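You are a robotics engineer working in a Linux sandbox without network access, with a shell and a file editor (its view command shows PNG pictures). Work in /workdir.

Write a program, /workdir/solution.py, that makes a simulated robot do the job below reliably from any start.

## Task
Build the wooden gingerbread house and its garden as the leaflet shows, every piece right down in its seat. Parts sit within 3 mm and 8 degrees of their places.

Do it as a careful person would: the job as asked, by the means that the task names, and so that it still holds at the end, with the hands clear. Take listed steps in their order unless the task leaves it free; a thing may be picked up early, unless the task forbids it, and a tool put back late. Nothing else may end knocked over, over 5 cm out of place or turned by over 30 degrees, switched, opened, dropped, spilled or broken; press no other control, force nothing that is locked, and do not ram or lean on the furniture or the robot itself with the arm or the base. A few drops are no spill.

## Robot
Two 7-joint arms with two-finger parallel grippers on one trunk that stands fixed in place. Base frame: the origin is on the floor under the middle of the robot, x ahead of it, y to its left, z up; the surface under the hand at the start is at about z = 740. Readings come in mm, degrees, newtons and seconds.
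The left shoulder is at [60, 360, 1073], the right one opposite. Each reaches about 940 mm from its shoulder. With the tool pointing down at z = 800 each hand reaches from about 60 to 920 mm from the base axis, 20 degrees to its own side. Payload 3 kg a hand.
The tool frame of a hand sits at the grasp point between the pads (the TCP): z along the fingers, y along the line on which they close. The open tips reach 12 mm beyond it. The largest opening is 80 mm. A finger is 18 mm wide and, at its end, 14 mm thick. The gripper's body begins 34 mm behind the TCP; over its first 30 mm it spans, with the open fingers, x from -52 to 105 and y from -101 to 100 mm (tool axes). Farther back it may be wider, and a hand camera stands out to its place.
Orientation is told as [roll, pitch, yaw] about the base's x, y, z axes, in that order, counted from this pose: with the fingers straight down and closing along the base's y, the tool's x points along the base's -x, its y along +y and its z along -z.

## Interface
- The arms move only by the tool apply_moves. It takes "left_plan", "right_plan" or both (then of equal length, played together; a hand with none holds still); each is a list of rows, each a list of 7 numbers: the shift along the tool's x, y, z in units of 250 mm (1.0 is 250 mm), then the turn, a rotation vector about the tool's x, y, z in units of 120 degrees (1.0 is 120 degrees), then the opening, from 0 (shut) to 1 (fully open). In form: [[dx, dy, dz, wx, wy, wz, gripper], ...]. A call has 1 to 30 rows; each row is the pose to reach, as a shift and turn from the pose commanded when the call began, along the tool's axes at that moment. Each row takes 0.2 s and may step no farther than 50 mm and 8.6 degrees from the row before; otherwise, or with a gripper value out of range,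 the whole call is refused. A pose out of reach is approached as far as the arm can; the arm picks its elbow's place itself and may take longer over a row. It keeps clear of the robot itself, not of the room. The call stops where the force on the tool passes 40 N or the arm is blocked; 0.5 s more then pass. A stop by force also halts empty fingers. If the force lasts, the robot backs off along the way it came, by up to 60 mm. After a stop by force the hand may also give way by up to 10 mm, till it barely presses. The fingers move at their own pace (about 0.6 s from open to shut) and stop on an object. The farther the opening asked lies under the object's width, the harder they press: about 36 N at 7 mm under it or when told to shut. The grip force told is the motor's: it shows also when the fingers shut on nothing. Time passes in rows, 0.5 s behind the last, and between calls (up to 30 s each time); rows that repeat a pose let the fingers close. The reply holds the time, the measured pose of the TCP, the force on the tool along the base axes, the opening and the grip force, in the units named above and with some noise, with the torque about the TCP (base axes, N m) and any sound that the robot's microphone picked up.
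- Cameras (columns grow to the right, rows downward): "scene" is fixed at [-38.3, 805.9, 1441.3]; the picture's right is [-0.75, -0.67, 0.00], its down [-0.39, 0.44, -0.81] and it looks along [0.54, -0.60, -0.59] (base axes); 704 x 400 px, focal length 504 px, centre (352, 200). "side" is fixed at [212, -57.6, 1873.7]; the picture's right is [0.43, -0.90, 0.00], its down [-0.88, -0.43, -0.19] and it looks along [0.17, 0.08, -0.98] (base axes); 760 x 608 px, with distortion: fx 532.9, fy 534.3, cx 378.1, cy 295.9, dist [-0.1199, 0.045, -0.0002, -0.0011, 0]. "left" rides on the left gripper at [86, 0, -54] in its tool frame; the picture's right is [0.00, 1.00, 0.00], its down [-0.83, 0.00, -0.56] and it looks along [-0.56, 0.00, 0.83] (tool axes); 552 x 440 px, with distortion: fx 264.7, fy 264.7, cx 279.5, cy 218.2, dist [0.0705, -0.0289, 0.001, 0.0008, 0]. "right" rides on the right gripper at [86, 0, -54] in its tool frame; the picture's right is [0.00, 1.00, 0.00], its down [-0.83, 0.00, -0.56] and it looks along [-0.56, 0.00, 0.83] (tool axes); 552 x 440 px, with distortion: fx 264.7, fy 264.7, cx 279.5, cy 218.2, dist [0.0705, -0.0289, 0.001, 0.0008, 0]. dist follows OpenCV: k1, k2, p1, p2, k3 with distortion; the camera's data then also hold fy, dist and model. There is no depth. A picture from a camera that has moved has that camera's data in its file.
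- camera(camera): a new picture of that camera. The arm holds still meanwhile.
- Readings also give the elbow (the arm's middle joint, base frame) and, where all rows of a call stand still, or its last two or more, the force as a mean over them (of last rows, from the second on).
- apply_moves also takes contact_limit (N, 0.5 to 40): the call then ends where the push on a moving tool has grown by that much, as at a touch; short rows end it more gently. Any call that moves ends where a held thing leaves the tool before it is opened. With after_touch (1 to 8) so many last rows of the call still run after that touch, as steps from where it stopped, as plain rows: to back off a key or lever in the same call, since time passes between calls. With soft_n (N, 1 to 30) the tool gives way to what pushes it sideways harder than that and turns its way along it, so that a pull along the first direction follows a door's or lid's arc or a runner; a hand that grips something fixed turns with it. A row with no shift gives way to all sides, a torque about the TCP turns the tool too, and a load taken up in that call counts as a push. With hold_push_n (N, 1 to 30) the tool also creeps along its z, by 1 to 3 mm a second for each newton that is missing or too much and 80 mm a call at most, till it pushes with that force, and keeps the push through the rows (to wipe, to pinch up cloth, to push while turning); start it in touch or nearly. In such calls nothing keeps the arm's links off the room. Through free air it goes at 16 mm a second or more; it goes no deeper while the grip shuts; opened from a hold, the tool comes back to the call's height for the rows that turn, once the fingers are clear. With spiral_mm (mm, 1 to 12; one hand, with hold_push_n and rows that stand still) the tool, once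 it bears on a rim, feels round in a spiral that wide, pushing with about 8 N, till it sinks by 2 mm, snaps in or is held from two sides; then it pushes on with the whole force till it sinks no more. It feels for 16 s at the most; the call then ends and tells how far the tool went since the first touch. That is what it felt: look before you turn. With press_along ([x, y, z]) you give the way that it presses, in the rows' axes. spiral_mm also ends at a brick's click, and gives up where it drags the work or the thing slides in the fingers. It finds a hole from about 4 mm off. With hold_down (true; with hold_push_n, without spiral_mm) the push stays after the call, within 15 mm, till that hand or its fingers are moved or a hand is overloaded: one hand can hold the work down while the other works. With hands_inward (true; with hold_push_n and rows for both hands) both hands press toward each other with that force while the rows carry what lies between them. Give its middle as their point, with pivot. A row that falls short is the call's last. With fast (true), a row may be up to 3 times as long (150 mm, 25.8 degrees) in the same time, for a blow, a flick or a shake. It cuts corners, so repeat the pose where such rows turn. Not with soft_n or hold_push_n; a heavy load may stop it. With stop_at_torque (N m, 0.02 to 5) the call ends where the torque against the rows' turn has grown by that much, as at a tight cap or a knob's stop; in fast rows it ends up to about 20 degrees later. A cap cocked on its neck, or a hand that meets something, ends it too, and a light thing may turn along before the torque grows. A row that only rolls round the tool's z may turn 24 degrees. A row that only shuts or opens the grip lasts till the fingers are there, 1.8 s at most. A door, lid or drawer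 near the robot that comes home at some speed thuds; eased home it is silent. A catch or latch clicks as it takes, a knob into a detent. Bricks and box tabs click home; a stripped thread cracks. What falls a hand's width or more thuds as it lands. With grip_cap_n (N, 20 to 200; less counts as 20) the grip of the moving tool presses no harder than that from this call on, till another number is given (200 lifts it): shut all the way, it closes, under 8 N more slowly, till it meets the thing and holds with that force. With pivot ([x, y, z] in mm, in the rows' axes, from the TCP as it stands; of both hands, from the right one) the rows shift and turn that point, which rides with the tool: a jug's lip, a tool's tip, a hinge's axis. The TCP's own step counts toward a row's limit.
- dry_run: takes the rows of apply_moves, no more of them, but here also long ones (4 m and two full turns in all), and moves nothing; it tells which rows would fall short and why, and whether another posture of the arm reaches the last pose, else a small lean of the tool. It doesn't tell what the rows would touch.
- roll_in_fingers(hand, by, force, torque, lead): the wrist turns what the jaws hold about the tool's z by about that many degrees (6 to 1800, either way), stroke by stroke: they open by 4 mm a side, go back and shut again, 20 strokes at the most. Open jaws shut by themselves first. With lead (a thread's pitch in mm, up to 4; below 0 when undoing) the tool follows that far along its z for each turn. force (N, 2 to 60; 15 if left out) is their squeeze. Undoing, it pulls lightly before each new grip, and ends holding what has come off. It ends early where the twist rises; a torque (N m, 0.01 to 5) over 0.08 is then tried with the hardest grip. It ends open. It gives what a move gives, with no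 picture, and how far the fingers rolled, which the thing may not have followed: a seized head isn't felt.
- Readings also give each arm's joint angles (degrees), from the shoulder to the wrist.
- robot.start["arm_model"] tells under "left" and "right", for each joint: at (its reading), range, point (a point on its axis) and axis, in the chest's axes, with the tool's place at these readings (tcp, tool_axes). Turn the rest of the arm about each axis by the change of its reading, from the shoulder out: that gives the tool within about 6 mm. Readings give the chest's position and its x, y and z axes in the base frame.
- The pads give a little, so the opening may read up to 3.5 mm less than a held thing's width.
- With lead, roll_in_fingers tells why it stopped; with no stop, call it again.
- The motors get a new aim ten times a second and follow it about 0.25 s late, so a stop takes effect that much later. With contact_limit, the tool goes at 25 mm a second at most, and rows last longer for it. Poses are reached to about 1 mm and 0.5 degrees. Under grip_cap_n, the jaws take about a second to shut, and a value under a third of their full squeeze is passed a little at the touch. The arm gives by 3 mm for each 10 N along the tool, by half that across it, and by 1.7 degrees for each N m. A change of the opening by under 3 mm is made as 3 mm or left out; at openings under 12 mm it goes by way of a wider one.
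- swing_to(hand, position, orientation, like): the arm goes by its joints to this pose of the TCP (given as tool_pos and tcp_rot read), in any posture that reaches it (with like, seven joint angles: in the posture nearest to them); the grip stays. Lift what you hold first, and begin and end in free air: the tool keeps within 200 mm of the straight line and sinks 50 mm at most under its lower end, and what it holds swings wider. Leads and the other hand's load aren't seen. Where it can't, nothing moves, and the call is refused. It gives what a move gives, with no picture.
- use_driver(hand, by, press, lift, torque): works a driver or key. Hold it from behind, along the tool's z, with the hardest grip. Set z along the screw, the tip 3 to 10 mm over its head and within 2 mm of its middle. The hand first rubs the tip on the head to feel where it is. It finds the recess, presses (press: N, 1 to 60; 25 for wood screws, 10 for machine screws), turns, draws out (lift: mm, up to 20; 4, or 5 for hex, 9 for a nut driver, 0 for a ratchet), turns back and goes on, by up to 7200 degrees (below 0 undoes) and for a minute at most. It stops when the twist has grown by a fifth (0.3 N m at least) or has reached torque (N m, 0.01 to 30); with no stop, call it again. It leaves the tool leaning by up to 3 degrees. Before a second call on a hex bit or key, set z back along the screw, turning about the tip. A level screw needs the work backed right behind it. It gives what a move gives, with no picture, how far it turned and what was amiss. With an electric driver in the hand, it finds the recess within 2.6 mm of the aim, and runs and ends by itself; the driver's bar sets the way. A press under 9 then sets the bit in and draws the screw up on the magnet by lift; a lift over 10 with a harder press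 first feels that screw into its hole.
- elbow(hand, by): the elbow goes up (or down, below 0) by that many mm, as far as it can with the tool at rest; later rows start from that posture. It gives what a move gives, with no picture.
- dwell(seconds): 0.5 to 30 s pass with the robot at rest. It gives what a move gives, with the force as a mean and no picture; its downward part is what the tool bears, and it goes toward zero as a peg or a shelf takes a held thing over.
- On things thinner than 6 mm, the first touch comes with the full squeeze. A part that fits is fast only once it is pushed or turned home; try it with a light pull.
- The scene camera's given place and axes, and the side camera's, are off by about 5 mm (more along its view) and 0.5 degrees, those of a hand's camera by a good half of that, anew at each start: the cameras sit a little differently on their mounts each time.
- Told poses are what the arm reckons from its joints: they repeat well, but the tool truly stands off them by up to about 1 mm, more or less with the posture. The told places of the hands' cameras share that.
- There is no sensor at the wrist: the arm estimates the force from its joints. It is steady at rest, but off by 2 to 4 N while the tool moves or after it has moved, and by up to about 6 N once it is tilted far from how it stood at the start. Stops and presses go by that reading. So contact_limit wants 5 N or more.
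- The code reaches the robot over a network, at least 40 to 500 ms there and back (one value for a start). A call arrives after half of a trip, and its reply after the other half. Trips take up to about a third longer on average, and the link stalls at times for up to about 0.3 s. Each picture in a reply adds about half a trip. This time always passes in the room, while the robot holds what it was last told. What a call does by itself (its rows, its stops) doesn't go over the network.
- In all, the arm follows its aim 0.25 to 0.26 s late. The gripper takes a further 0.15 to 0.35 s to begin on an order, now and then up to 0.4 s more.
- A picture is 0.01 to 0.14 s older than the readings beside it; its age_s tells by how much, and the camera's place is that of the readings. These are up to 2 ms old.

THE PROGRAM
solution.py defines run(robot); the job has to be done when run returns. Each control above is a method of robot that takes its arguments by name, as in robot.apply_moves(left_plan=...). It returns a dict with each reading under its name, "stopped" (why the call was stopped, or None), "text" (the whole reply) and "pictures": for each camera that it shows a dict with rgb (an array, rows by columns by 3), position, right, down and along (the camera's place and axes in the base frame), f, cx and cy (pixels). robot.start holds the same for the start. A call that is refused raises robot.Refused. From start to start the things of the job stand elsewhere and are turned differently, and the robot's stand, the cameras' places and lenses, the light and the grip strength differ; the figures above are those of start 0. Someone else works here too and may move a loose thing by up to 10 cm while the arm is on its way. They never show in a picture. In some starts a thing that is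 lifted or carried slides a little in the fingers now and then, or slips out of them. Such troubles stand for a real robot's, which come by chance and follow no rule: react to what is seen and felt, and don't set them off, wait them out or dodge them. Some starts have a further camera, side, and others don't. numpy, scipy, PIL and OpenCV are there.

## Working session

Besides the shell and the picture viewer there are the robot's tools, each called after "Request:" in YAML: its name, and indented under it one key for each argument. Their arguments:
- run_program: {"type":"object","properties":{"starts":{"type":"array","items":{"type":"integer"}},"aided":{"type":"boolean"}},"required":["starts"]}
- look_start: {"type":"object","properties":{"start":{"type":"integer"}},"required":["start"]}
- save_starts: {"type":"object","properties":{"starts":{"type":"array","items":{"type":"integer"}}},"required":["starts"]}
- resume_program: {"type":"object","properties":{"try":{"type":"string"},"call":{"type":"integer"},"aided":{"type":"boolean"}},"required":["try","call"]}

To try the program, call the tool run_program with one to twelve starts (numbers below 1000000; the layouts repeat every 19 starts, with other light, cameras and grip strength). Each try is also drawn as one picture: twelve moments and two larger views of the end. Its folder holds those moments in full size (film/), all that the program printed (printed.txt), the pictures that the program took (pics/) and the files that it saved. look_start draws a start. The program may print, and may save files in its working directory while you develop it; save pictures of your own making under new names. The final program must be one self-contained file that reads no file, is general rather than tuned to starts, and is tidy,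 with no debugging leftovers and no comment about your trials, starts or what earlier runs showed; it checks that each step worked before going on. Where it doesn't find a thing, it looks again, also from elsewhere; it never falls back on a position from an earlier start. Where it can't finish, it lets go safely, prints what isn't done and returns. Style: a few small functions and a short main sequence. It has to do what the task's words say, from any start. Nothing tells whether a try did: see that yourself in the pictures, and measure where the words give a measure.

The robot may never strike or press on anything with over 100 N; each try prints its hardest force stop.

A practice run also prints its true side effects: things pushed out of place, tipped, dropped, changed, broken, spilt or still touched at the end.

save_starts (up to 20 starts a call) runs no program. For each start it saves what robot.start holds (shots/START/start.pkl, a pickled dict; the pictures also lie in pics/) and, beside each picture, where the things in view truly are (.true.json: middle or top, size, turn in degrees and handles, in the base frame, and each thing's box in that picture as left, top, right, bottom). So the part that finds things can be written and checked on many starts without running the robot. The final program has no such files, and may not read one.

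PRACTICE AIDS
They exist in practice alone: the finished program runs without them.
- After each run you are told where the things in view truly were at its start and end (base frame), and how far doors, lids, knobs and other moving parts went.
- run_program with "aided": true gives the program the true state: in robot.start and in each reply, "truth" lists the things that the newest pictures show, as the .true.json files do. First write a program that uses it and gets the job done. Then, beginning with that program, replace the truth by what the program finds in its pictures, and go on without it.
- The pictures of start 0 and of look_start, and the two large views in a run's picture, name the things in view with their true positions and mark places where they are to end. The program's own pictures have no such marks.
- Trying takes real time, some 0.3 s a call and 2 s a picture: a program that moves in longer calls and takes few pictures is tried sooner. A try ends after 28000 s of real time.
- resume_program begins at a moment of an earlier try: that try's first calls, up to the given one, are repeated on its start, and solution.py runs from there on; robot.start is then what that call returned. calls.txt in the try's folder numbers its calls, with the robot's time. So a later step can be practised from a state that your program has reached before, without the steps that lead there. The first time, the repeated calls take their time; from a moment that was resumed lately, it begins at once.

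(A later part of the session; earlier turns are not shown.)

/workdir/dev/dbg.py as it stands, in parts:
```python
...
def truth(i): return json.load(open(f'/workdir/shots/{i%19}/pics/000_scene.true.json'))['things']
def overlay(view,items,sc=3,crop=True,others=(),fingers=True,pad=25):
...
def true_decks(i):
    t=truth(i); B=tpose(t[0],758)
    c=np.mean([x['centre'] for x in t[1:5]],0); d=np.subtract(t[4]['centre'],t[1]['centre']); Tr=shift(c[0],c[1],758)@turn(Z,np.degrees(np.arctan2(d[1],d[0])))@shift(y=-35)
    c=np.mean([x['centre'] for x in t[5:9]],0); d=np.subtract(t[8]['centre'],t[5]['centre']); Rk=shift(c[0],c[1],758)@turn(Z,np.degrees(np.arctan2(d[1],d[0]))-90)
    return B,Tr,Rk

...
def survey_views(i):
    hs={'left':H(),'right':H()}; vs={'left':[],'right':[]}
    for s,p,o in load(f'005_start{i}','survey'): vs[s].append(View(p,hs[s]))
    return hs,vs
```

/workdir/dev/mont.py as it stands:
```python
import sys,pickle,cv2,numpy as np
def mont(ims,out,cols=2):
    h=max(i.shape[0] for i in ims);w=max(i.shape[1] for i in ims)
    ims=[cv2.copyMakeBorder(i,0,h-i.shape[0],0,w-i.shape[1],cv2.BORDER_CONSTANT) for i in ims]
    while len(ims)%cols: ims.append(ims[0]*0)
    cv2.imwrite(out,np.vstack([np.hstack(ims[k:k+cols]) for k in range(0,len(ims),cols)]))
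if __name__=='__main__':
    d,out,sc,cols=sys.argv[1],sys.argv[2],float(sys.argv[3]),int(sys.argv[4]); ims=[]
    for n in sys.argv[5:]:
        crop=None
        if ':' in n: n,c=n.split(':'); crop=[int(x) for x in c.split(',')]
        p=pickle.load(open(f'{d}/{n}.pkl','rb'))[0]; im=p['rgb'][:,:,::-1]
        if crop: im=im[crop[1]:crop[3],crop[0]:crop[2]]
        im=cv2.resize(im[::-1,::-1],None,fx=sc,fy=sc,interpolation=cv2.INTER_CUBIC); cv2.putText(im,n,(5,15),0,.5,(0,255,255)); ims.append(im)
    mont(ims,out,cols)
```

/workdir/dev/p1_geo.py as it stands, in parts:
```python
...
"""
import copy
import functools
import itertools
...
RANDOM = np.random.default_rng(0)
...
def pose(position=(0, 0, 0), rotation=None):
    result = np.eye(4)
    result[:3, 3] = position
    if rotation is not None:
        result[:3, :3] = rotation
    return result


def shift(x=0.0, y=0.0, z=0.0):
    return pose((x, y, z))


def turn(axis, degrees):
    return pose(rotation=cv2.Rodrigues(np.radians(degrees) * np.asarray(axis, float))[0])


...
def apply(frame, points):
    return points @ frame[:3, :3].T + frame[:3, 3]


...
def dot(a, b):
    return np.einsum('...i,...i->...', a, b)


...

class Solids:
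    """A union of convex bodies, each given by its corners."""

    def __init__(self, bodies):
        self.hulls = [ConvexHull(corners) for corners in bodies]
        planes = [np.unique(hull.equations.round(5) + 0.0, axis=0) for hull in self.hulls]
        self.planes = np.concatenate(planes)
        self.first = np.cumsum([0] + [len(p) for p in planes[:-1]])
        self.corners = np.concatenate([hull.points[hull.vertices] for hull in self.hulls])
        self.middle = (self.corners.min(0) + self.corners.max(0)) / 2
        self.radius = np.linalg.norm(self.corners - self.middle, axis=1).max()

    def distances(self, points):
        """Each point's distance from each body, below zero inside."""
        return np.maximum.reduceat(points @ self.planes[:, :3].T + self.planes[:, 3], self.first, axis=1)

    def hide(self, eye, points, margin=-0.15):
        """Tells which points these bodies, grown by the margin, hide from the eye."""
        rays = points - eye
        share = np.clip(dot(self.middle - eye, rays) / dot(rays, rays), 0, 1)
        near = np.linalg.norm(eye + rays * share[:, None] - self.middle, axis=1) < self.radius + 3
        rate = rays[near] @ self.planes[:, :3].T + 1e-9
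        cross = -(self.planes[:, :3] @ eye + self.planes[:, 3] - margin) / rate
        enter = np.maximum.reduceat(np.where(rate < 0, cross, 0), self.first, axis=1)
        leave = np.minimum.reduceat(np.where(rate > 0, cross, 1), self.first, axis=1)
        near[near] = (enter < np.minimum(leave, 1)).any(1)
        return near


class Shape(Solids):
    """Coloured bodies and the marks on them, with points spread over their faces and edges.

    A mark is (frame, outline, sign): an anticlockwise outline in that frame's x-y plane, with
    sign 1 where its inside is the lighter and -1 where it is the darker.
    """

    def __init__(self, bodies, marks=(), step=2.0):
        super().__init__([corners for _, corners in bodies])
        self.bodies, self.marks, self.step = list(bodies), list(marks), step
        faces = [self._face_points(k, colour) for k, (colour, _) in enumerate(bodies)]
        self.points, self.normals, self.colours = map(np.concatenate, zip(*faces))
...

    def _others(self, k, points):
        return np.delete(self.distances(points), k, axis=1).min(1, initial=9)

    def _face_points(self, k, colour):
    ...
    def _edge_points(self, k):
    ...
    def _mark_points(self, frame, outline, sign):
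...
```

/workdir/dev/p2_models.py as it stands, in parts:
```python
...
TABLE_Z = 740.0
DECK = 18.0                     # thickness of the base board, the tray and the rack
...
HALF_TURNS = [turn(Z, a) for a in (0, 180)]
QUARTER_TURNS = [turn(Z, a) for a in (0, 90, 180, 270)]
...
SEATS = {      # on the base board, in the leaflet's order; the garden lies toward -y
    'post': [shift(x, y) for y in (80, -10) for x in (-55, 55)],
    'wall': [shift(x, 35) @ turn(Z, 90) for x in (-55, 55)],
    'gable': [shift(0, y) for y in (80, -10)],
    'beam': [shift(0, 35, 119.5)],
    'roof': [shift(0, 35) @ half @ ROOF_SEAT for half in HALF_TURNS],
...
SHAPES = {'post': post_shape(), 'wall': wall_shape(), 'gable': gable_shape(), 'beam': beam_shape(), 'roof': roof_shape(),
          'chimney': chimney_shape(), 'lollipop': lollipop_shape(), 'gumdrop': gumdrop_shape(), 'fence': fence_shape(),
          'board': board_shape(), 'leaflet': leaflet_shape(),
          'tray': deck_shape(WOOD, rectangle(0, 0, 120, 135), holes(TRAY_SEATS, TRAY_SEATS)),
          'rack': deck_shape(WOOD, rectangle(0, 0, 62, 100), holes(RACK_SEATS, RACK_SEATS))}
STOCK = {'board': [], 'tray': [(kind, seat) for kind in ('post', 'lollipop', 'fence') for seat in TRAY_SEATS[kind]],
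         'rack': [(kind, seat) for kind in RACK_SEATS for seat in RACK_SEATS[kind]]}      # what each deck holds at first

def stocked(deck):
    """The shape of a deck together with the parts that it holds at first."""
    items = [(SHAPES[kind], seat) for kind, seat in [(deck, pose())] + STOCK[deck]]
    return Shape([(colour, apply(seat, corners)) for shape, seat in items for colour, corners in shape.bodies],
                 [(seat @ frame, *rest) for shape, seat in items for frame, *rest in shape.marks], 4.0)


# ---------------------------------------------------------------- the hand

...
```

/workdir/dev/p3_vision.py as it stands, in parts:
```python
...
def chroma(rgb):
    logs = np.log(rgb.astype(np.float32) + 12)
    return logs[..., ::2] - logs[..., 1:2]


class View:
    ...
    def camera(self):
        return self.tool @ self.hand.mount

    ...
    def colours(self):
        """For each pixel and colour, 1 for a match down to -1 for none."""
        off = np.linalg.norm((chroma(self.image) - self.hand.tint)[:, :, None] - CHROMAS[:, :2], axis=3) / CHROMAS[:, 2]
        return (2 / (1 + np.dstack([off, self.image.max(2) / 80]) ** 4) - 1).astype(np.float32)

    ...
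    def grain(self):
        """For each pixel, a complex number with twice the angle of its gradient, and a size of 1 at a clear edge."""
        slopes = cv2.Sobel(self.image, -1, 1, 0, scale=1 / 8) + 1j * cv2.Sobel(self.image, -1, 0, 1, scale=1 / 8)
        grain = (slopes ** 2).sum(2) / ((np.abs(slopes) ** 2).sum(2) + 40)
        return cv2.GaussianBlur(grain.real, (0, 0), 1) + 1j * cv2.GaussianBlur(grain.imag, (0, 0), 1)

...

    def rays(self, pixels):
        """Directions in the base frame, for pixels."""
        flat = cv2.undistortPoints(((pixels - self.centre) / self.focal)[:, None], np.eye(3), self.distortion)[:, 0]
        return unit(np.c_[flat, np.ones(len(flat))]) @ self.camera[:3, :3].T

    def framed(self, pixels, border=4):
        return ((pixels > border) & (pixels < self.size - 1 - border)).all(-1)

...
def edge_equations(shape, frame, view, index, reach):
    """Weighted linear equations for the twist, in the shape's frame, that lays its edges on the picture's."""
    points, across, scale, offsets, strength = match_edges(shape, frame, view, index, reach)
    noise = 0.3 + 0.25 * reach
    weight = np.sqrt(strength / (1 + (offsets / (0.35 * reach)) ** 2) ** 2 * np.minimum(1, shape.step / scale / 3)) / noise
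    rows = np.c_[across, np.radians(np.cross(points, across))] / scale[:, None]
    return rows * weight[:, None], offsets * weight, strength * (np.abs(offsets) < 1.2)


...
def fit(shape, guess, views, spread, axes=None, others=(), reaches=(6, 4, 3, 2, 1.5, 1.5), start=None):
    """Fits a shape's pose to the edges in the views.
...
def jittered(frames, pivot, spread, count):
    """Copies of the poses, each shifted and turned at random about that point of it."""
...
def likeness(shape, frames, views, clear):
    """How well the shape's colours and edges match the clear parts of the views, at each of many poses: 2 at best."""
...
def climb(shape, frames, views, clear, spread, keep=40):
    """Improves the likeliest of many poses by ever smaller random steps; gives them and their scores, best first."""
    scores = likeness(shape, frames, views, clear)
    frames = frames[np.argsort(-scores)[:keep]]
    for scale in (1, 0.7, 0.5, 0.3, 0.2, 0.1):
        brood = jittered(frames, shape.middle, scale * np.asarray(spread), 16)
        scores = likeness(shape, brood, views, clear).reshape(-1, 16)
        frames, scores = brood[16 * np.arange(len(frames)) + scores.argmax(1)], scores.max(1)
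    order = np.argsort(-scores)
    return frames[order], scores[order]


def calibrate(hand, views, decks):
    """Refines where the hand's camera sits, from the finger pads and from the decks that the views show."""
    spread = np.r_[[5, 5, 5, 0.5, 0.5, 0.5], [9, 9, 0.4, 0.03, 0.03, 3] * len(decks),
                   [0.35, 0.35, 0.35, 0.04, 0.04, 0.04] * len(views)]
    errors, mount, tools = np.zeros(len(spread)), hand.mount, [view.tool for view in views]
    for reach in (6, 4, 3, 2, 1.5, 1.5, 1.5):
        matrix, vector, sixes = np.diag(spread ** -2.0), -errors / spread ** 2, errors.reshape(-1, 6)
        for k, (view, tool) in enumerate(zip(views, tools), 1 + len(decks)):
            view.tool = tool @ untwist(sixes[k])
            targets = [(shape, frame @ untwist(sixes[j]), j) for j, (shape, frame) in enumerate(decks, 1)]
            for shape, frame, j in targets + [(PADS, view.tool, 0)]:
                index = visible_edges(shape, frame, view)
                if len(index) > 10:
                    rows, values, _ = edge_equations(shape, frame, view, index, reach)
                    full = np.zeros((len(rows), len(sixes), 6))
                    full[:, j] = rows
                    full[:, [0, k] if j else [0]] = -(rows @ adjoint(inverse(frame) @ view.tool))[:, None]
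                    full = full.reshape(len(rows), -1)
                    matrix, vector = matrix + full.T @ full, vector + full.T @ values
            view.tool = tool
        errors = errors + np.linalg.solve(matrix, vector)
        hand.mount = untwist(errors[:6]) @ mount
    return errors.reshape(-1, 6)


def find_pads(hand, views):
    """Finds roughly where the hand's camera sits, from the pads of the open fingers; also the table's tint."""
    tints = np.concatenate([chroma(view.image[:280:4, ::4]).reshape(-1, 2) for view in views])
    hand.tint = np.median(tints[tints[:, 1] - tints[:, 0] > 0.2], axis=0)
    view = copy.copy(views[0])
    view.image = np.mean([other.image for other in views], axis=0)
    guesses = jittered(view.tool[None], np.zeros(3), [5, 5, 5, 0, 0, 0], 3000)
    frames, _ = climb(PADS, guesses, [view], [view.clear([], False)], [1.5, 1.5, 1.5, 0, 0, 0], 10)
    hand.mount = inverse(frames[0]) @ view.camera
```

```bash
cd /workdir/dev; python - <<'E'
s=open('p1_geo.py').read()
a=s.index("class Solids:")
s=s[:a]+'''class Solids:
    """A union of convex bodies, each given by its corners."""

    def __init__(self, bodies):
        self.hulls = [ConvexHull(corners) for corners in bodies]
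        planes = [np.unique(hull.equations.round(5) + 0.0, axis=0) for hull in self.hulls]
        self.planes = np.concatenate(planes)
        self.first = np.cumsum([0] + [len(p) for p in planes[:-1]])
        self.corners = np.concatenate([hull.points[hull.vertices] for hull in self.hulls])
        self.middle = (self.corners.min(0) + self.corners.max(0)) / 2
        self.radius = np.linalg.norm(self.corners - self.middle, axis=1).max()

    def distances(self, points):
        """Each point's distance from each body, below zero inside."""
        return np.maximum.reduceat(points @ self.planes[:, :3].T + self.planes[:, 3], self.first, axis=1)

    def hide(self, eye, points, margin=-0.15):
        """Tells which points these bodies, grown by the margin, hide from the eye."""
        rays = points - eye
        share = np.clip(dot(self.middle - eye, rays) / dot(rays, rays), 0, 1)
        near = np.linalg.norm(eye + rays * share[:, None] - self.middle, axis=1) < self.radius + 3
        rate = rays[near] @ self.planes[:, :3].T + 1e-9
        cross = -(self.planes[:, :3] @ eye + self.planes[:, 3] - margin) / rate
        enter = np.maximum.reduceat(np.where(rate < 0, cross, 0), self.first, axis=1)
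        leave = np.minimum.reduceat(np.where(rate > 0, cross, 1), self.first, axis=1)
        near[near] = (enter < np.minimum(leave, 1)).any(1)
        return near


class Shape(Solids):
    """Coloured bodies and the marks on them, with points spread over their faces and edges.

    A mark is (frame, outline, sign): an anticlockwise outline in that frame's x-y plane, with
    sign 1 where its inside is the lighter and -1 where it is the darker.
    """

    def __init__(self, bodies, marks=(), step=2.0):
        super().__init__([corners for _, corners in bodies])
        self.step = step
        faces = [self._face_points(k, colour) for k, (colour, _) in enumerate(bodies)]
        self.points, self.normals, self.colours = map(np.concatenate, zip(*faces))
        edges = [self._edge_points(k) for k in range(len(bodies))] + [self._mark_points(*mark) for mark in marks]
        self.edges, self.tangents, self.left, self.right, self.signs = map(np.concatenate, zip(*edges))
        self.steps = np.full(len(self.edges), step)
        self.cloud = np.r_[self.corners, self.edges[self.signs == 0], self.points]
        self.cloud = self.cloud[np.unique(np.round(self.cloud / 3), axis=0, return_index=True)[1]]

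    def resting(self, down):
        """The pose in which the shape rests on the plane z = 0 with about this side down."""
        planes = ConvexHull(self.corners).equations
        depths = -(planes[:, :3] @ self.middle + planes[:, 3])
        face = np.argmax(planes[:, :3] @ down / depths)
        rotation = Rotation.align_vectors([-Z], [planes[face, :3]])[0].as_matrix()
        return pose(depths[face] * Z - rotation @ self.middle, rotation)

'''+s[s.index("    def _others(self"):].rstrip()+'''


class Assembly(Shape):
    """Shapes that move as one, each given with its pose in the whole."""

    def __init__(self, members):
        Solids.__init__(self, [apply(frame, hull.points) for shape, frame in members for hull in shape.hulls])
        for names, carry in ((('points', 'edges', 'cloud'), apply),
                             (('normals', 'tangents', 'left', 'right'), lambda frame, rows: rows @ frame[:3, :3].T),
                             (('colours', 'signs', 'steps'), lambda frame, rows: rows)):
            for name in names:
                setattr(self, name, np.concatenate([carry(frame, getattr(shape, name)) for shape, frame in members]))


'''
s=s.replace("import copy\n","import collections\nimport copy\n")
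open('p1_geo.py','w').write(s)
s=open('p2_models.py').read()
a=s.index("\n\ndef stocked"); b=s.index("# ---------------------------------------------------------------- the hand")
s=s[:a]+'''FIXTURES = ('tray', 'rack', 'board', 'leaflet')
SYMMETRIES = {**dict.fromkeys(SEATS, HALF_TURNS), 'post': QUARTER_TURNS, 'chimney': QUARTER_TURNS,
              'gumdrop': [turn(Z, a) for a in range(0, 360, 10)]}
DOWN_SIDES = {**dict.fromkeys(('wall', 'gable', 'lollipop', 'fence'), [Y]),
              **dict.fromkeys(('post', 'beam', 'chimney'), [-Z, X, Z]),
              'gumdrop': [-Z, X], 'roof': [-Z, Z + 0.5 * X, Z + 0.35 * Y]}
RESTS = {**{kind: np.array([SHAPES[kind].resting(side) for side in sides]) for kind, sides in DOWN_SIDES.items()},
         **dict.fromkeys(STOCK, shift(z=DECK)[None]), 'leaflet': pose()[None]}


'''+s[b:]
open('p2_models.py','w').write(s)
s=open('p3_vision.py').read()
s=s.replace("shape.step / scale / 3","shape.steps[index] / scale / 3")
s=s.replace('''def calibrate(hand''','''def guesses(shape, rests, view, usable, count):
    """Poses at random in which the shape, resting at the height of the table, covers a spot of its colour."""
    colour = np.bincount(shape.colours).argmax()
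    spots = np.argwhere(usable & (view.colours[..., colour] > 0) & (np.abs(view.grain) > 0.3))[:, ::-1]
    if len(spots) == 0:
        return np.zeros((0, 4, 4))
    crowding = np.unique(spots // 48, axis=0, return_inverse=True, return_counts=True)
    chances = crowding[2][crowding[1].ravel()] ** -0.5
    rays = view.rays(RANDOM.choice(spots, count, p=chances / chances.sum()).astype(np.float32))
    frames = jittered(RANDOM.choice(rests, count), shape.middle, [0, 0, 0, 0, 0, 999], 2)[1::2]
    frames[:, 2, 3] += TABLE_Z
    points = dot(frames[:, :3, :3], RANDOM.choice(shape.points[shape.colours == colour], count)[:, None]) + frames[:, :3, 3]
    eye = view.camera[:3, 3]
    frames[:, :3, 3] += eye + rays * ((points[:, 2] - eye[2]) / rays[:, 2])[:, None] - points
    return frames[(rays[:, 2] < -0.2) & (np.abs(frames[:, :2, 3] - (600, 0)) < (500, 850)).all(1)]


def calibrate(hand''')
open('p3_vision.py','w').write(s)
E
cat > t6.py <<'E'
from dbg import *
def stocked(k): return Assembly([(SHAPES[a],s) for a,s in [(k,pose())]+STOCK.get(k,[])])
for i in map(int,sys.argv[1:]):
    hs,vs=survey_views(i); B,Tr,Rk=true_decks(i); tt=truth(i)
    for sd in hs: find_pads(hs[sd],vs[sd])
    views=vs['left']+vs['right']; known=[]; decks=[]
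    for kind,n in (('tray',1),('rack',1),('board',1),('leaflet',1),('roof',2),('beam',1),('chimney',1),('gumdrop',4)):
        t=time.time(); shape=stocked(kind)
        clear=[v.clear(known) for v in views]
        g=np.concatenate([guesses(shape,RESTS[kind],v,c,600) for v,c in zip(views,clear)])
        r=shape.radius
        F,S=climb(shape,g,views,clear,[r/8+2,r/8+2,0,0,0,8])
        out=[];res=[]
        for f,s in zip(F,S):
            c=apply(f,shape.middle)
            if any(np.linalg.norm(c-o)<r/2 for o in out) or len(out)>n: continue
            out.append(c); f2,sh=fit(shape,f,views,[3,3,.5,.2,.2,3],others=known); res.append((f2,s,sh))
        print(i,kind,round(time.time()-t,1),' | '.join(f"{apply(f,shape.middle).round().astype(int)} y{np.degrees(np.arctan2(f[1,0],f[0,0])):.0f} z{f[2,2]:.1f} {s:.2f} {sh:.2f}" for f,s,sh in res))
        known+=[(shape,f) for f,s,sh in res[:n]]
        if kind=='board':
            for sd in hs: calibrate(hs[sd],vs[sd],known)
    print('  T',[(t['name'][-5:],t['centre'][:2],t['yaw'],t['tilt']) for t in [tt[0]]+tt[9:13]+tt[15:]])
E
python t6.py 0 3 8
```

```text
0 tray 4.6 [ 512 -215  789] y-90 z1.0 1.12 0.66 | [ 347 -215  790] y89 z1.0 0.38 0.14
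0 rack 2.3 [608 344 806] y-77 z1.0 0.97 0.70
0 board 3.1 [540  79 749] y-86 z1.0 1.99 0.85 | [895 -21 749] y-176 z1.0 1.34 0.50
0 leaflet 3.2 [834  76 870] y-86 z1.0 1.73 0.81 | [ 567 -942  868] y178 z1.0 0.97 0.29
0 roof 2.2 [404 340 756] y-19 z1.0 1.27 0.88 | [578 556 756] y-57 z-0.9 0.83 0.57
0 beam 1.6 [363 147 753] y166 z1.0 1.62 0.87 | [1014  381  753] y111 z1.0 1.28 0.81
0 chimney 1.4 [ 357 -199  763] y120 z1.0 0.95 0.75
0 gumdrop 2.2 [ 486 -398  756] y43 z1.0 1.15 0.72 | [ 467 -356  756] y28 z1.0 1.15 0.73 | [ 680 -124  756] y162 z1.0 1.10 0.74 | [ 696 -229  756] y94 z1.0 1.09 0.70
  T [('board', [541.0, 78.0], -86.0, 0), (' beam', [362.0, 146.0], -14.0, 0), ('panel', [403.0, 339.0], -19.0, 0), ('panel', [576.0, 555.0], -56.0, 0), ('imney', [356.0, -199.0], -59.0, 0), ('mdrop', [695.0, -229.0], -172.0, 0)]
3 tray 4.2 [ 626 -367  790] y-90 z1.0 1.25 0.77 | [ 634 -489  790] y-85 z1.0 0.54 0.34
3 rack 2.6 [670 247 806] y-104 z1.0 1.10 0.77
3 board 3.0 [627 -70 749] y-90 z1.0 1.83 0.74 | [990 -90 749] y172 z1.0 1.55 0.56
3 leaflet 3.2 [ 922 -185  870] y-98 z1.0 1.77 0.78 | [ 775 -166  869] y83 z1.0 1.27 0.57
3 roof 2.9 [471 302 757] y108 z1.0 1.25 0.87 | [490 138 756] y178 z1.0 1.22 0.85
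3 beam 1.7 [454 -23 753] y158 z1.0 1.79 0.90 | [ 308 -860  747] y157 z-0.0 1.16 0.40
3 chimney 0.6 [ 974 -453  751] y143 z0.1 1.04 0.02 | [ 996 -449  751] y145 z0.1 1.01 0.00
3 gumdrop 2.2 [ 767 -123  756] y121 z1.0 1.18 0.77 | [ 442 -304  756] y19 z1.0 1.17 0.75 | [ 789 -318  757] y135 z1.0 1.12 0.76 | [ 621 -229  757] y122 z1.0 1.03 0.77
  T [('board', [628.0, -70.0], -90.0, 0), (' beam', [455.0, -23.0], 158.0, 0), ('panel', [490.0, 138.0], -2.0, 0), ('panel', [472.0, 301.0], 108.0, 0), ('imney', [747.0, -522.0], 55.0, 86), ('mdrop', [621.0, -229.0], -62.0, 0)]
8 tray 4.1 [ 571 -313  790] y-108 z1.0 1.16 0.73 | [ 519 -409  789] y-121 z1.0 0.34 0.20
8 rack 2.4 [680 334 807] y-94 z1.0 0.90 0.59 | [755 335 806] y63 z1.0 0.23 0.20
8 board 3.2 [601  33 750] y-88 z1.0 1.79 0.57 | [902 114 749] y3 z1.0 1.30 0.38
8 leaflet 3.2 [851  -4 869] y-91 z1.0 1.83 0.72 | [854 165 869] y-91 z1.0 1.39 0.49
8 roof 2.5 [500 489 757] y-127 z1.0 1.23 0.87 | [465 260 757] y153 z1.0 1.16 0.84
8 beam 1.7 [410  36 754] y-167 z1.0 1.64 0.81 | [ 275 -826  747] y-46 z-0.0 1.49 0.58
8 chimney 1.0 [ 626 -503  751] y-88 z0.1 0.86 0.91 | [ 626 -514  763] y-1 z-1.0 0.15 0.44
8 gumdrop 2.3 [ 443 -105  757] y11 z1.0 1.25 0.79 | [ 373 -306  757] y-37 z1.0 1.21 0.76 | [ 511 -130  757] y0 z1.0 1.11 0.72
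  T [('board', [601.0, 30.0], -89.0, 0), (' beam', [409.0, 37.0], -167.0, 0), ('panel', [466.0, 261.0], 153.0, 0), ('panel', [501.0, 490.0], -127.0, 0), ('imney', [624.0, -503.0], -87.0, 86), ('mdrop', [443.0, -105.0], -150.0, 0)]
```

```bash
cd /workdir/dev; python - <<'E'
s=open('p3_vision.py').read()
s=s.replace("""    scores = likeness(shape, frames, views, clear)
    frames = frames[np.argsort(-scores)[:keep]]
""","""    frames = frames[np.argsort(-likeness(shape, frames, views, clear))]
    cells = np.c_[(frames[:, :3, :3] @ shape.middle + frames[:, :3, 3]) / (4 * spread[0]), 3 * frames[:, 2, 2]]
    frames = frames[np.sort(np.unique(np.c_[cells.round(), np.arange(len(frames)) % 2], axis=0, return_index=True)[1])[:keep]]
""")
s=s.replace("""def guesses(shape, rests, view, usable, count):
    \"\"\"Poses at random in which the shape, resting at the height of the table, covers a spot of its colour.\"\"\"""",
"""def guesses(shape, rests, view, usable, level, count):
    \"\"\"Poses at random in which the shape, resting at this level, covers a spot of its colour.\"\"\"""")
s=s.replace("frames[:, 2, 3] += TABLE_Z","frames[:, 2, 3] += level")
s=s.replace("return frames[(rays[:, 2] < -0.2) & (np.abs(frames[:, :2, 3] - (600, 0)) < (500, 850)).all(1)]","return frames[rays[:, 2] < -0.2]")
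s=s.rstrip()+'''


def table_bounds(views):
    """The least and the greatest x and y at which the views show the table's top."""
    points = []
    for view in views:
        plain = np.linalg.norm(chroma(view.image[::4, ::4]) - view.hand.tint, axis=2) < 0.07
        rays = view.rays(4 * np.argwhere(cv2.erode(plain.astype(np.uint8), np.ones((3, 3))))[:, ::-1].astype(np.float32))
        points.append(view.camera[:2, 3] + rays[:, :2] * (TABLE_Z - view.camera[2, 3]) / rays[:, 2:])
    return np.percentile(np.concatenate(points), [0.2, 99.8], axis=0)


'''
open('p3_vision.py','w').write(s)
E
cat > t6.py <<'E'
from dbg import *
def stocked(k): return Assembly([(SHAPES[a],s) for a,s in [(k,pose())]+STOCK.get(k,[])])
for i in map(int,sys.argv[1:]):
    hs,vs=survey_views(i); B,Tr,Rk=true_decks(i); tt=truth(i)
    for sd in hs: find_pads(hs[sd],vs[sd])
    views=vs['left']+vs['right']; known=[]; tb=table_bounds(views); line=f'{i} {tb.round().tolist()}'
    for kind in ['tray','rack','board','leaflet']+['roof']*2+['beam','chimney']+['gumdrop']*4:
        t=time.time(); shape=stocked(kind)
        clear=[v.clear(known) for v in views]
        g=np.concatenate([guesses(shape,RESTS[kind],v,c,TABLE_Z,600) for v,c in zip(views,clear)])
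        g=g[((g[:,:2,3]>tb[0]-20)&(g[:,:2,3]<tb[1]+20)).all(1)]
        r=shape.radius
        F,S=climb(shape,g,views,clear,[r/8+2,r/8+2,0,0,0,8])
        res=[(*fit(shape,f,views,[3,3,.5,.2,.2,3],others=known),s) for f,s in zip(F[:4],S[:4])]
        f,sh,s=max(res,key=lambda r:r[1]+r[2])
        line+=f" | {kind[:3]} {apply(f,shape.middle).round().astype(int)[:2]} y{np.degrees(np.arctan2(f[1,0],f[0,0])):.0f}{' LIE' if f[2,2]<.9 else ''} {s:.2f} {sh:.2f}"
        known+=[(shape,f)]
        if kind=='board':
            for sd in hs: calibrate(hs[sd],vs[sd],known)
    print(line); print('  T',[(t['name'][-5:],t['centre'][:2],t['yaw'],t['tilt']) for t in [tt[0]]+tt[9:13]])
    pickle.dump((known,vs),open(f'/tmp/k{i}.pkl','wb'))
E
(python t6.py 0 3 8 1 > /tmp/o1 & python t6.py 5 14 16 17 > /tmp/o2; wait); cat /tmp/o1 /tmp/o2
```

```text
0 [[302.0, -513.0], [973.0, 674.0]] | tra [ 512 -215] y-90 1.08 0.65 | rac [609 350] y-73 0.82 0.33 | boa [540  79] y-86 1.99 0.84 | lea [834  76] y-86 1.70 0.81 | roo [404 340] y-19 1.26 0.88 | roo [578 557] y124 1.12 0.89 | bea [363 147] y166 1.64 0.87 | chi [ 357 -200] y-149 0.91 0.76 | gum [ 487 -398] y31 1.15 0.71 | gum [ 468 -357] y28 1.17 0.72 | gum [ 680 -124] y107 1.12 0.74 | gum [ 696 -229] y77 1.10 0.71
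  T [('board', [541.0, 78.0], -86.0, 0), (' beam', [362.0, 146.0], -14.0, 0), ('panel', [403.0, 339.0], -19.0, 0), ('panel', [576.0, 555.0], -56.0, 0), ('imney', [356.0, -199.0], -59.0, 0)]
3 [[402.0, -663.0], [1049.0, 526.0]] | tra [ 626 -367] y-90 1.22 0.77 | rac [670 247] y-104 1.08 0.77 | boa [628 -69] y90 1.75 0.54 | lea [ 923 -181] y-98 1.80 0.81 | roo [471 303] y-72 1.26 0.87 | roo [490 139] y178 1.21 0.84 | bea [455 -22] y158 1.76 0.90 | chi [ 996 -450] y145 LIE 1.01 0.00 | gum [ 789 -319] y133 1.14 0.76 | gum [ 767 -123] y106 1.18 0.75 | gum [ 443 -304] y15 1.17 0.75 | gum [ 621 -229] y91 1.02 0.74
  T [('board', [628.0, -70.0], -90.0, 0), (' beam', [455.0, -23.0], 158.0, 0), ('panel', [490.0, 138.0], -2.0, 0), ('panel', [472.0, 301.0], 108.0, 0), ('imney', [747.0, -522.0], 55.0, 86)]
8 [[352.0, -561.0], [1011.0, 623.0]] | tra [ 571 -313] y-108 1.14 0.72 | rac [680 334] y-94 0.88 0.57 | boa [600  33] y-89 1.75 0.62 | lea [853  -3] y-92 1.69 0.67 | roo [499 489] y-127 1.22 0.87 | roo [465 260] y-27 1.13 0.80 | bea [409  37] y-167 1.55 0.64 | chi [ 625 -503] y-87 LIE 0.86 0.91 | gum [ 373 -305] y-70 1.19 0.80 | gum [ 444 -104] y49 1.20 0.72 | gum [ 511 -130] y82 1.12 0.70 | gum [ 375 -241] y-103 LIE 0.95 0.77
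  T [('board', [601.0, 30.0], -89.0, 0), (' beam', [409.0, 37.0], -167.0, 0), ('panel', [466.0, 261.0], 153.0, 0), ('panel', [501.0, 490.0], -127.0, 0), ('imney', [624.0, -503.0], -87.0, 86)]
1 [[405.0, -562.0], [1052.0, 622.0]] | tra [ 563 -275] y-93 1.12 0.75 | rac [691 344] y-107 1.08 0.80 | boa [673  50] y-178 1.99 0.85 | lea [811   1] y92 1.28 0.61 | roo [485 440] y160 1.22 0.90 | roo [468 279] y-156 1.22 0.89 | bea [471  14] y-177 1.73 0.89 | chi [428 -24] y50 1.05 0.84 | gum [526 -90] y74 1.21 0.77 | gum [430 141] y2 1.17 0.85 | gum [ 454 -117] y47 1.21 0.78 | gum [ 863 -262] y111 1.04 0.62
  T [('board', [673.0, 49.0], -179.0, 0), (' beam', [471.0, 16.0], -178.0, 0), ('panel', [469.0, 281.0], -156.0, 0), ('panel', [486.0, 442.0], 160.0, 0), ('imney', [428.0, -23.0], 139.0, 0)]
5 [[251.0, -461.0], [933.0, 716.0]] | tra [ 443 -155] y-88 0.98 0.61 | rac [564 396] y-98 1.00 0.82 | boa [525 133] y11 1.74 0.62 | lea [788 196] y-95 1.58 0.63 | roo [442 616] y141 1.29 0.94 | roo [314 301] y0 1.23 0.86 | bea [752 -13] y85 LIE 1.52 0.45 | chi [ 446 -366] y-145 0.82 0.76 | gum [ 367 -321] y-61 1.22 0.67 | gum [320  46] y-67 1.04 0.55 | gum [616 -79] y130 0.95 0.53 | gum [511  -2] y71 0.84 0.54
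  T [('board', [525.0, 136.0], 12.0, 0), (' beam', [285.0, 155.0], 174.0, 0), ('panel', [313.0, 303.0], 0.0, 0), ('panel', [442.0, 617.0], -39.0, 0), ('imney', [448.0, -367.0], 35.0, 0)]
14 [[144.0, -660.0], [1039.0, 912.0]] | tra [ 663 -364] y-90 1.21 0.76 | rac [724 179] y-96 0.78 0.86 | boa [680 -79] y-0 1.28 0.90 | lea [ 119 -178] y90 0.91 0.60 | roo [666 370] y32 0.89 0.93 | roo [534 191] y-173 0.95 0.92 | bea [ 949 -120] y-70 LIE 1.26 0.47 | chi [ 843 -145] y-1 0.40 0.70 | gum [ 694 -557] y59 1.14 0.75 | gum [ 593 -540] y88 1.13 0.66 | gum [ 884 -358] y108 0.91 0.63 | gum [1003  139] y123 0.54 0.57
  T [('board', [681.0, -79.0], 0.0, 0), (' beam', [497.0, 41.0], 172.0, 0), ('panel', [535.0, 192.0], 7.0, 0), ('panel', [667.0, 371.0], -147.0, 0), ('imney', [843.0, -145.0], 89.0, 0)]
16 [[250.0, -613.0], [935.0, 571.0]] | tra [ 436 -359] y-86 1.05 0.69 | rac [555 230] y-87 0.98 0.68 | boa [507 -20] y-89 1.75 0.60 | lea [764 -99] y-91 1.64 0.66 | roo [340 337] y9 1.25 0.94 | roo [364 193] y-5 1.25 0.86 | bea [366 -23] y-173 1.69 0.84 | chi [ 669 -344] y50 0.68 0.73 | gum [ 291 -161] y22 1.18 0.75 | gum [342 100] y-54 1.10 0.76 | gum [ 626 -287] y105 1.06 0.69 | gum [ 339 -194] y-3 1.03 0.64
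  T [('board', [507.0, -19.0], -89.0, 0), (' beam', [366.0, -21.0], 7.0, 0), ('panel', [364.0, 195.0], -5.0, 0), ('panel', [340.0, 339.0], 9.0, 0), ('imney', [670.0, -343.0], 52.0, 0)]
17 [[403.0, -612.0], [1064.0, 567.0]] | tra [ 631 -278] y-83 1.10 0.66 | rac [718 288] y-89 0.94 0.73 | boa [650  -6] y174 1.52 0.61 | lea [930 106] y-89 1.32 0.49 | roo [599 426] y104 1.22 0.92 | roo [509 234] y-157 1.15 0.83 | bea [456 -50] y22 1.51 0.91 | chi [ 783 -159] y-24 LIE 0.78 0.76 | gum [ 449 -255] y-125 1.13 0.71 | gum [ 841 -392] y67 1.10 0.75 | gum [ 485 -464] y-18 1.10 0.73 | gum [ 529 -458] y18 1.06 0.74
  T [('board', [648.0, -4.0], 174.0, 0), (' beam', [455.0, -50.0], 22.0, 0), ('panel', [508.0, 235.0], 23.0, 0), ('panel', [598.0, 427.0], 104.0, 0), ('imney', [782.0, -158.0], 66.0, 86)]
```

```bash
cd /workdir/dev; python - <<'E'
s=open('p3_vision.py').read()
a=s.index("def guesses"); b=s.index("def calibrate")
s=s[:a]+'''def guesses(shape, rest, view, usable, count):
    """Poses at random in which the shape, resting as told, lays one of its level edges on an edge of its colour."""
    tinted = cv2.dilate(view.colours[..., np.bincount(shape.colours).argmax()], np.ones((3, 3))) > 0
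    spots = np.argwhere(usable & tinted & (np.abs(view.grain) > 0.35))[:, ::-1]
    if len(spots) == 0:
        return np.zeros((0, 4, 4))
    _, cells, crowds = np.unique(spots // 48 @ (1, 99), return_inverse=True, return_counts=True)
    spots = RANDOM.choice(spots, count, p=crowds[cells] ** -0.5 / (crowds ** 0.5).sum())
    along = 1j * np.sqrt(view.grain[spots[:, 1], spots[:, 0]]) * RANDOM.choice([-3, 3], count)
    picks = RANDOM.choice(np.flatnonzero(np.abs(shape.tangents @ rest[2, :3]) < 0.2), count)
    points, tangents = apply(rest, shape.edges[picks]), shape.tangents[picks] @ rest[:3, :3].T
    here, ahead = (view.meet(pixels, points[:, 2]) for pixels in (spots, spots + np.c_[along.real, along.imag]))
    yaws = np.arctan2(*(ahead - here).T[1::-1]) - np.arctan2(tangents[:, 1], tangents[:, 0])
    frames = np.tile(pose(), (count, 1, 1))
    frames[:, :3, :3] = Rotation.from_rotvec(yaws[:, None] * Z).as_matrix()
    frames[:, :3, 3] = here - dot(frames[:, :3, :3], points[:, None])
    return frames @ rest


'''+s[b:]
a=s.index("    def rays("); b=s.index("    def framed")
s=s[:a]+'''    def meet(self, pixels, height):
        """The points at this height that the pixels show."""
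        flat = cv2.undistortPoints(((pixels - self.centre) / self.focal)[:, None], np.eye(3), self.distortion)[:, 0]
        rays, eye = np.c_[flat, np.ones(len(flat))] @ self.camera[:3, :3].T, self.camera[:3, 3]
        return eye + rays * ((height - eye[2]) / np.minimum(rays[:, 2], -1e-3))[:, None]

'''+s[b:]
s=s.replace("""        rays = view.rays(4 * np.argwhere(cv2.erode(plain.astype(np.uint8), np.ones((3, 3))))[:, ::-1].astype(np.float32))
        points.append(view.camera[:2, 3] + rays[:, :2] * (TABLE_Z - view.camera[2, 3]) / rays[:, 2:])
""","""        pixels = 4 * np.argwhere(cv2.erode(plain.astype(np.uint8), np.ones((3, 3))))[:, ::-1]
        points += [view.meet(pixels, TABLE_Z)[:, :2]] if len(pixels) else []
""")
s=s.replace("""    hand.tint = np.median(tints[tints[:, 1] - tints[:, 0] > 0.2], axis=0)
""","""    blueness = tints[:, 1] - tints[:, 0]
    hand.tint = np.median(tints[blueness > np.percentile(blueness, 92) - 0.12], axis=0)
""")
open('p3_vision.py','w').write(s)
E
cat > t6.py <<'E'
from dbg import *
def stocked(k): return Assembly([(SHAPES[a],s) for a,s in [(k,pose())]+STOCK.get(k,[])])
for i in map(int,sys.argv[1:]):
    hs,vs=survey_views(i); B,Tr,Rk=true_decks(i); tt=truth(i); t=time.time()
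    for sd in hs: find_pads(hs[sd],vs[sd])
    views=vs['left']+vs['right']; known=[]; tb=table_bounds(views); line=f'{i} {tb.round().tolist()}'
    for kind in ['tray','rack','board','leaflet']+['roof']*2+['beam','chimney']+['gumdrop']*4:
        shape=stocked(kind)
        clear=[v.clear(known) for v in views]
        g=np.concatenate([guesses(shape,shift(z=TABLE_Z)@r,v,c,600) for v,c in zip(views,clear) for r in RESTS[kind]])
        g=g[((g[:,:2,3]>tb[0]-20)&(g[:,:2,3]<tb[1]+20)).all(1)]
        if kind=='leaflet': g=g[g[:,0,1]>.8]
        r=shape.radius
        F,S=climb(shape,g,views,clear,[r/12+2,r/12+2,0,0,0,5])
        F=list(F[:5])+([F[0]@turn(Z,180)] if kind in STOCK else [])
        res=[fit(shape,f,views,[3,3,.5,.2,.2,3],others=known) for f in F]
        S=likeness(shape,np.array([r[0] for r in res]),views,clear)
        (f,sh),s=max(zip(res,S),key=lambda r:r[0][1]*r[1])
        line+=f" | {kind[:3]} {apply(f,shape.middle).round().astype(int)[:2]} y{np.degrees(np.arctan2(f[1,0],f[0,0])):.0f}{' LIE' if f[2,2]<.9 else ''} {s:.2f} {sh:.2f}"
        known+=[(shape,f)]
        if kind=='board':
            for sd in hs: calibrate(hs[sd],vs[sd],known)
            known=[(s_,fit(s_,f_,views,[3,3,.5,.2,.2,3])[0]) for s_,f_ in known]
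    print(line,round(time.time()-t)); print('  T',[(t['name'][-5:],t['centre'][:2],t['yaw'],t['tilt']) for t in [tt[0]]+tt[9:10]+tt[12:13]])
    ims=[overlay(v,known,sc=1,crop=False,others=known) for v in views]; mont(ims[:3]+ims[5:8],f'../pics/s{i}.png',3)
E
export OMP_NUM_THREADS=1 OPENBLAS_NUM_THREADS=1; (python t6.py 0 3 8 1 > /tmp/o1 & python t6.py 5 14 16 17 > /tmp/o2; wait); cat /tmp/o1 /tmp/o2
```

```text
0 [[302.0, -513.0], [973.0, 674.0]] | tra [ 513 -215] y-90 1.13 0.66 | rac [608 344] y-77 0.92 0.70 | boa [540  79] y-86 2.03 0.83 | lea [834  76] y-86 1.80 0.82 | roo [404 340] y-19 1.20 0.89 | roo [578 557] y124 1.13 0.90 | bea [363 147] y166 1.60 0.87 | chi [ 356 -199] y122 0.92 0.76 | gum [ 487 -397] y49 1.16 0.72 | gum [ 680 -123] y112 1.11 0.75 | gum [ 467 -356] y27 1.13 0.72 | gum [ 696 -229] y100 1.10 0.69 45
  T [('board', [541.0, 78.0], -86.0, 0), (' beam', [362.0, 146.0], -14.0, 0), ('imney', [356.0, -199.0], -59.0, 0)]
3 [[403.0, -663.0], [1049.0, 526.0]] | tra [ 626 -367] y-90 1.26 0.77 | rac [670 247] y-104 1.02 0.74 | boa [628 -68] y-90 1.94 0.76 | lea [ 922 -191] y-97 1.78 0.81 | roo [471 303] y-72 1.24 0.87 | roo [490 139] y178 1.19 0.84 | bea [455 -23] y-22 1.82 0.90 | chi [ 997 -450] y145 LIE 1.01 0.00 | gum [ 790 -319] y127 1.13 0.77 | gum [ 768 -123] y114 1.17 0.74 | gum [ 443 -304] y-168 1.11 0.77 | gum [ 621 -229] y103 0.98 0.73 47
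  T [('board', [628.0, -70.0], -90.0, 0), (' beam', [455.0, -23.0], 158.0, 0), ('imney', [747.0, -522.0], 55.0, 86)]
8 [[352.0, -561.0], [1011.0, 623.0]] | tra [ 571 -313] y-108 1.18 0.72 | rac [680 334] y-94 0.88 0.58 | boa [600  33] y-89 1.78 0.63 | lea [851  -4] y-91 1.84 0.70 | roo [500 489] y-127 1.21 0.87 | roo [465 260] y153 1.15 0.83 | bea [410  36] y13 1.68 0.81 | chi [ 626 -503] y-88 LIE 0.83 0.91 | gum [ 444 -105] y37 1.22 0.79 | gum [ 373 -306] y-68 1.18 0.77 | gum [ 511 -130] y91 1.12 0.72 | gum [ 375 -241] y-102 LIE 0.94 0.79 47
  T [('board', [601.0, 30.0], -89.0, 0), (' beam', [409.0, 37.0], -167.0, 0), ('imney', [624.0, -503.0], -87.0, 86)]
1 [[405.0, -562.0], [1052.0, 622.0]] | tra [ 564 -275] y-94 1.18 0.75 | rac [691 344] y-107 1.03 0.79 | boa [673  50] y-178 2.01 0.85 | lea [957  69] y-89 1.56 0.57 | roo [485 440] y160 1.21 0.90 | roo [468 279] y-156 1.21 0.88 | bea [471  14] y-177 1.73 0.89 | chi [428 -24] y-130 1.06 0.84 | gum [430 141] y23 1.19 0.85 | gum [526 -90] y74 1.22 0.77 | gum [ 454 -117] y42 1.17 0.77 | gum [ 863 -262] y100 0.99 0.61 46
  T [('board', [673.0, 49.0], -179.0, 0), (' beam', [471.0, 16.0], -178.0, 0), ('imney', [428.0, -23.0], 139.0, 0)]
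5 [[251.0, -461.0], [933.0, 716.0]] | tra [ 443 -154] y-88 1.04 0.60 | rac [564 396] y-98 1.00 0.81 | boa [525 133] y11 1.80 0.61 | lea [786 182] y-95 1.73 0.66 | roo [442 616] y141 1.30 0.93 | roo [314 302] y-180 1.22 0.85 | bea [818 381] y-105 LIE 1.58 0.70 | chi [ 447 -367] y125 0.83 0.75 | gum [ 367 -322] y-59 1.19 0.67 | gum [318  47] y-84 1.10 0.58 | gum [616 -79] y134 1.00 0.56 | gum [511  -2] y65 0.84 0.51 44
  T [('board', [525.0, 136.0], 12.0, 0), (' beam', [285.0, 155.0], 174.0, 0), ('imney', [448.0, -367.0], 35.0, 0)]
14 [[454.0, -660.0], [1067.0, 521.0]] | tra [ 663 -364] y-90 1.25 0.77 | rac [724 179] y-96 1.01 0.86 | boa [680 -79] y-1 2.01 0.90 | lea [984  29] y-82 1.28 0.72 | roo [534 191] y-173 1.21 0.92 | roo [666 370] y32 1.19 0.93 | bea [497  40] y172 1.80 0.91 | chi [ 843 -145] y-92 0.75 0.72 | gum [ 694 -557] y62 1.11 0.74 | gum [ 593 -540] y59 1.08 0.66 | gum [ 884 -358] y107 0.88 0.67 | gum [ 938 -353] y-55 0.30 0.50 35
  T [('board', [681.0, -79.0], 0.0, 0), (' beam', [497.0, 41.0], 172.0, 0), ('imney', [843.0, -145.0], 89.0, 0)]
16 [[250.0, -613.0], [935.0, 571.0]] | tra [ 437 -359] y-86 1.08 0.70 | rac [555 230] y-87 1.00 0.67 | boa [505 -20] y-89 1.84 0.67 | lea [ 764 -100] y-91 1.77 0.72 | roo [339 338] y9 1.29 0.94 | roo [364 193] y174 1.26 0.87 | bea [365 -22] y-173 1.73 0.89 | chi [ 669 -344] y-41 0.75 0.72 | gum [ 291 -161] y-35 1.20 0.78 | gum [342 100] y-71 1.08 0.77 | gum [ 626 -287] y67 1.06 0.69 | gum [ 339 -194] y-38 1.04 0.62 47
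  T [('board', [507.0, -19.0], -89.0, 0), (' beam', [366.0, -21.0], 7.0, 0), ('imney', [670.0, -343.0], 52.0, 0)]
17 [[403.0, -612.0], [1064.0, 567.0]] | tra [ 631 -278] y-83 1.19 0.65 | rac [718 288] y-89 0.91 0.73 | boa [648  -5] y174 1.71 0.61 | lea [931  64] y-89 1.65 0.67 | roo [599 426] y104 1.17 0.90 | roo [509 234] y-157 1.12 0.84 | bea [456 -51] y-158 1.73 0.91 | chi [ 783 -159] y-24 LIE 0.81 0.80 | gum [ 841 -392] y104 1.14 0.75 | gum [ 450 -255] y65 1.15 0.73 | gum [ 485 -464] y26 1.10 0.72 | gum [ 529 -458] y20 1.06 0.74 44
  T [('board', [648.0, -4.0], 174.0, 0), (' beam', [455.0, -50.0], 22.0, 0), ('imney', [782.0, -158.0], 66.0, 86)]
```

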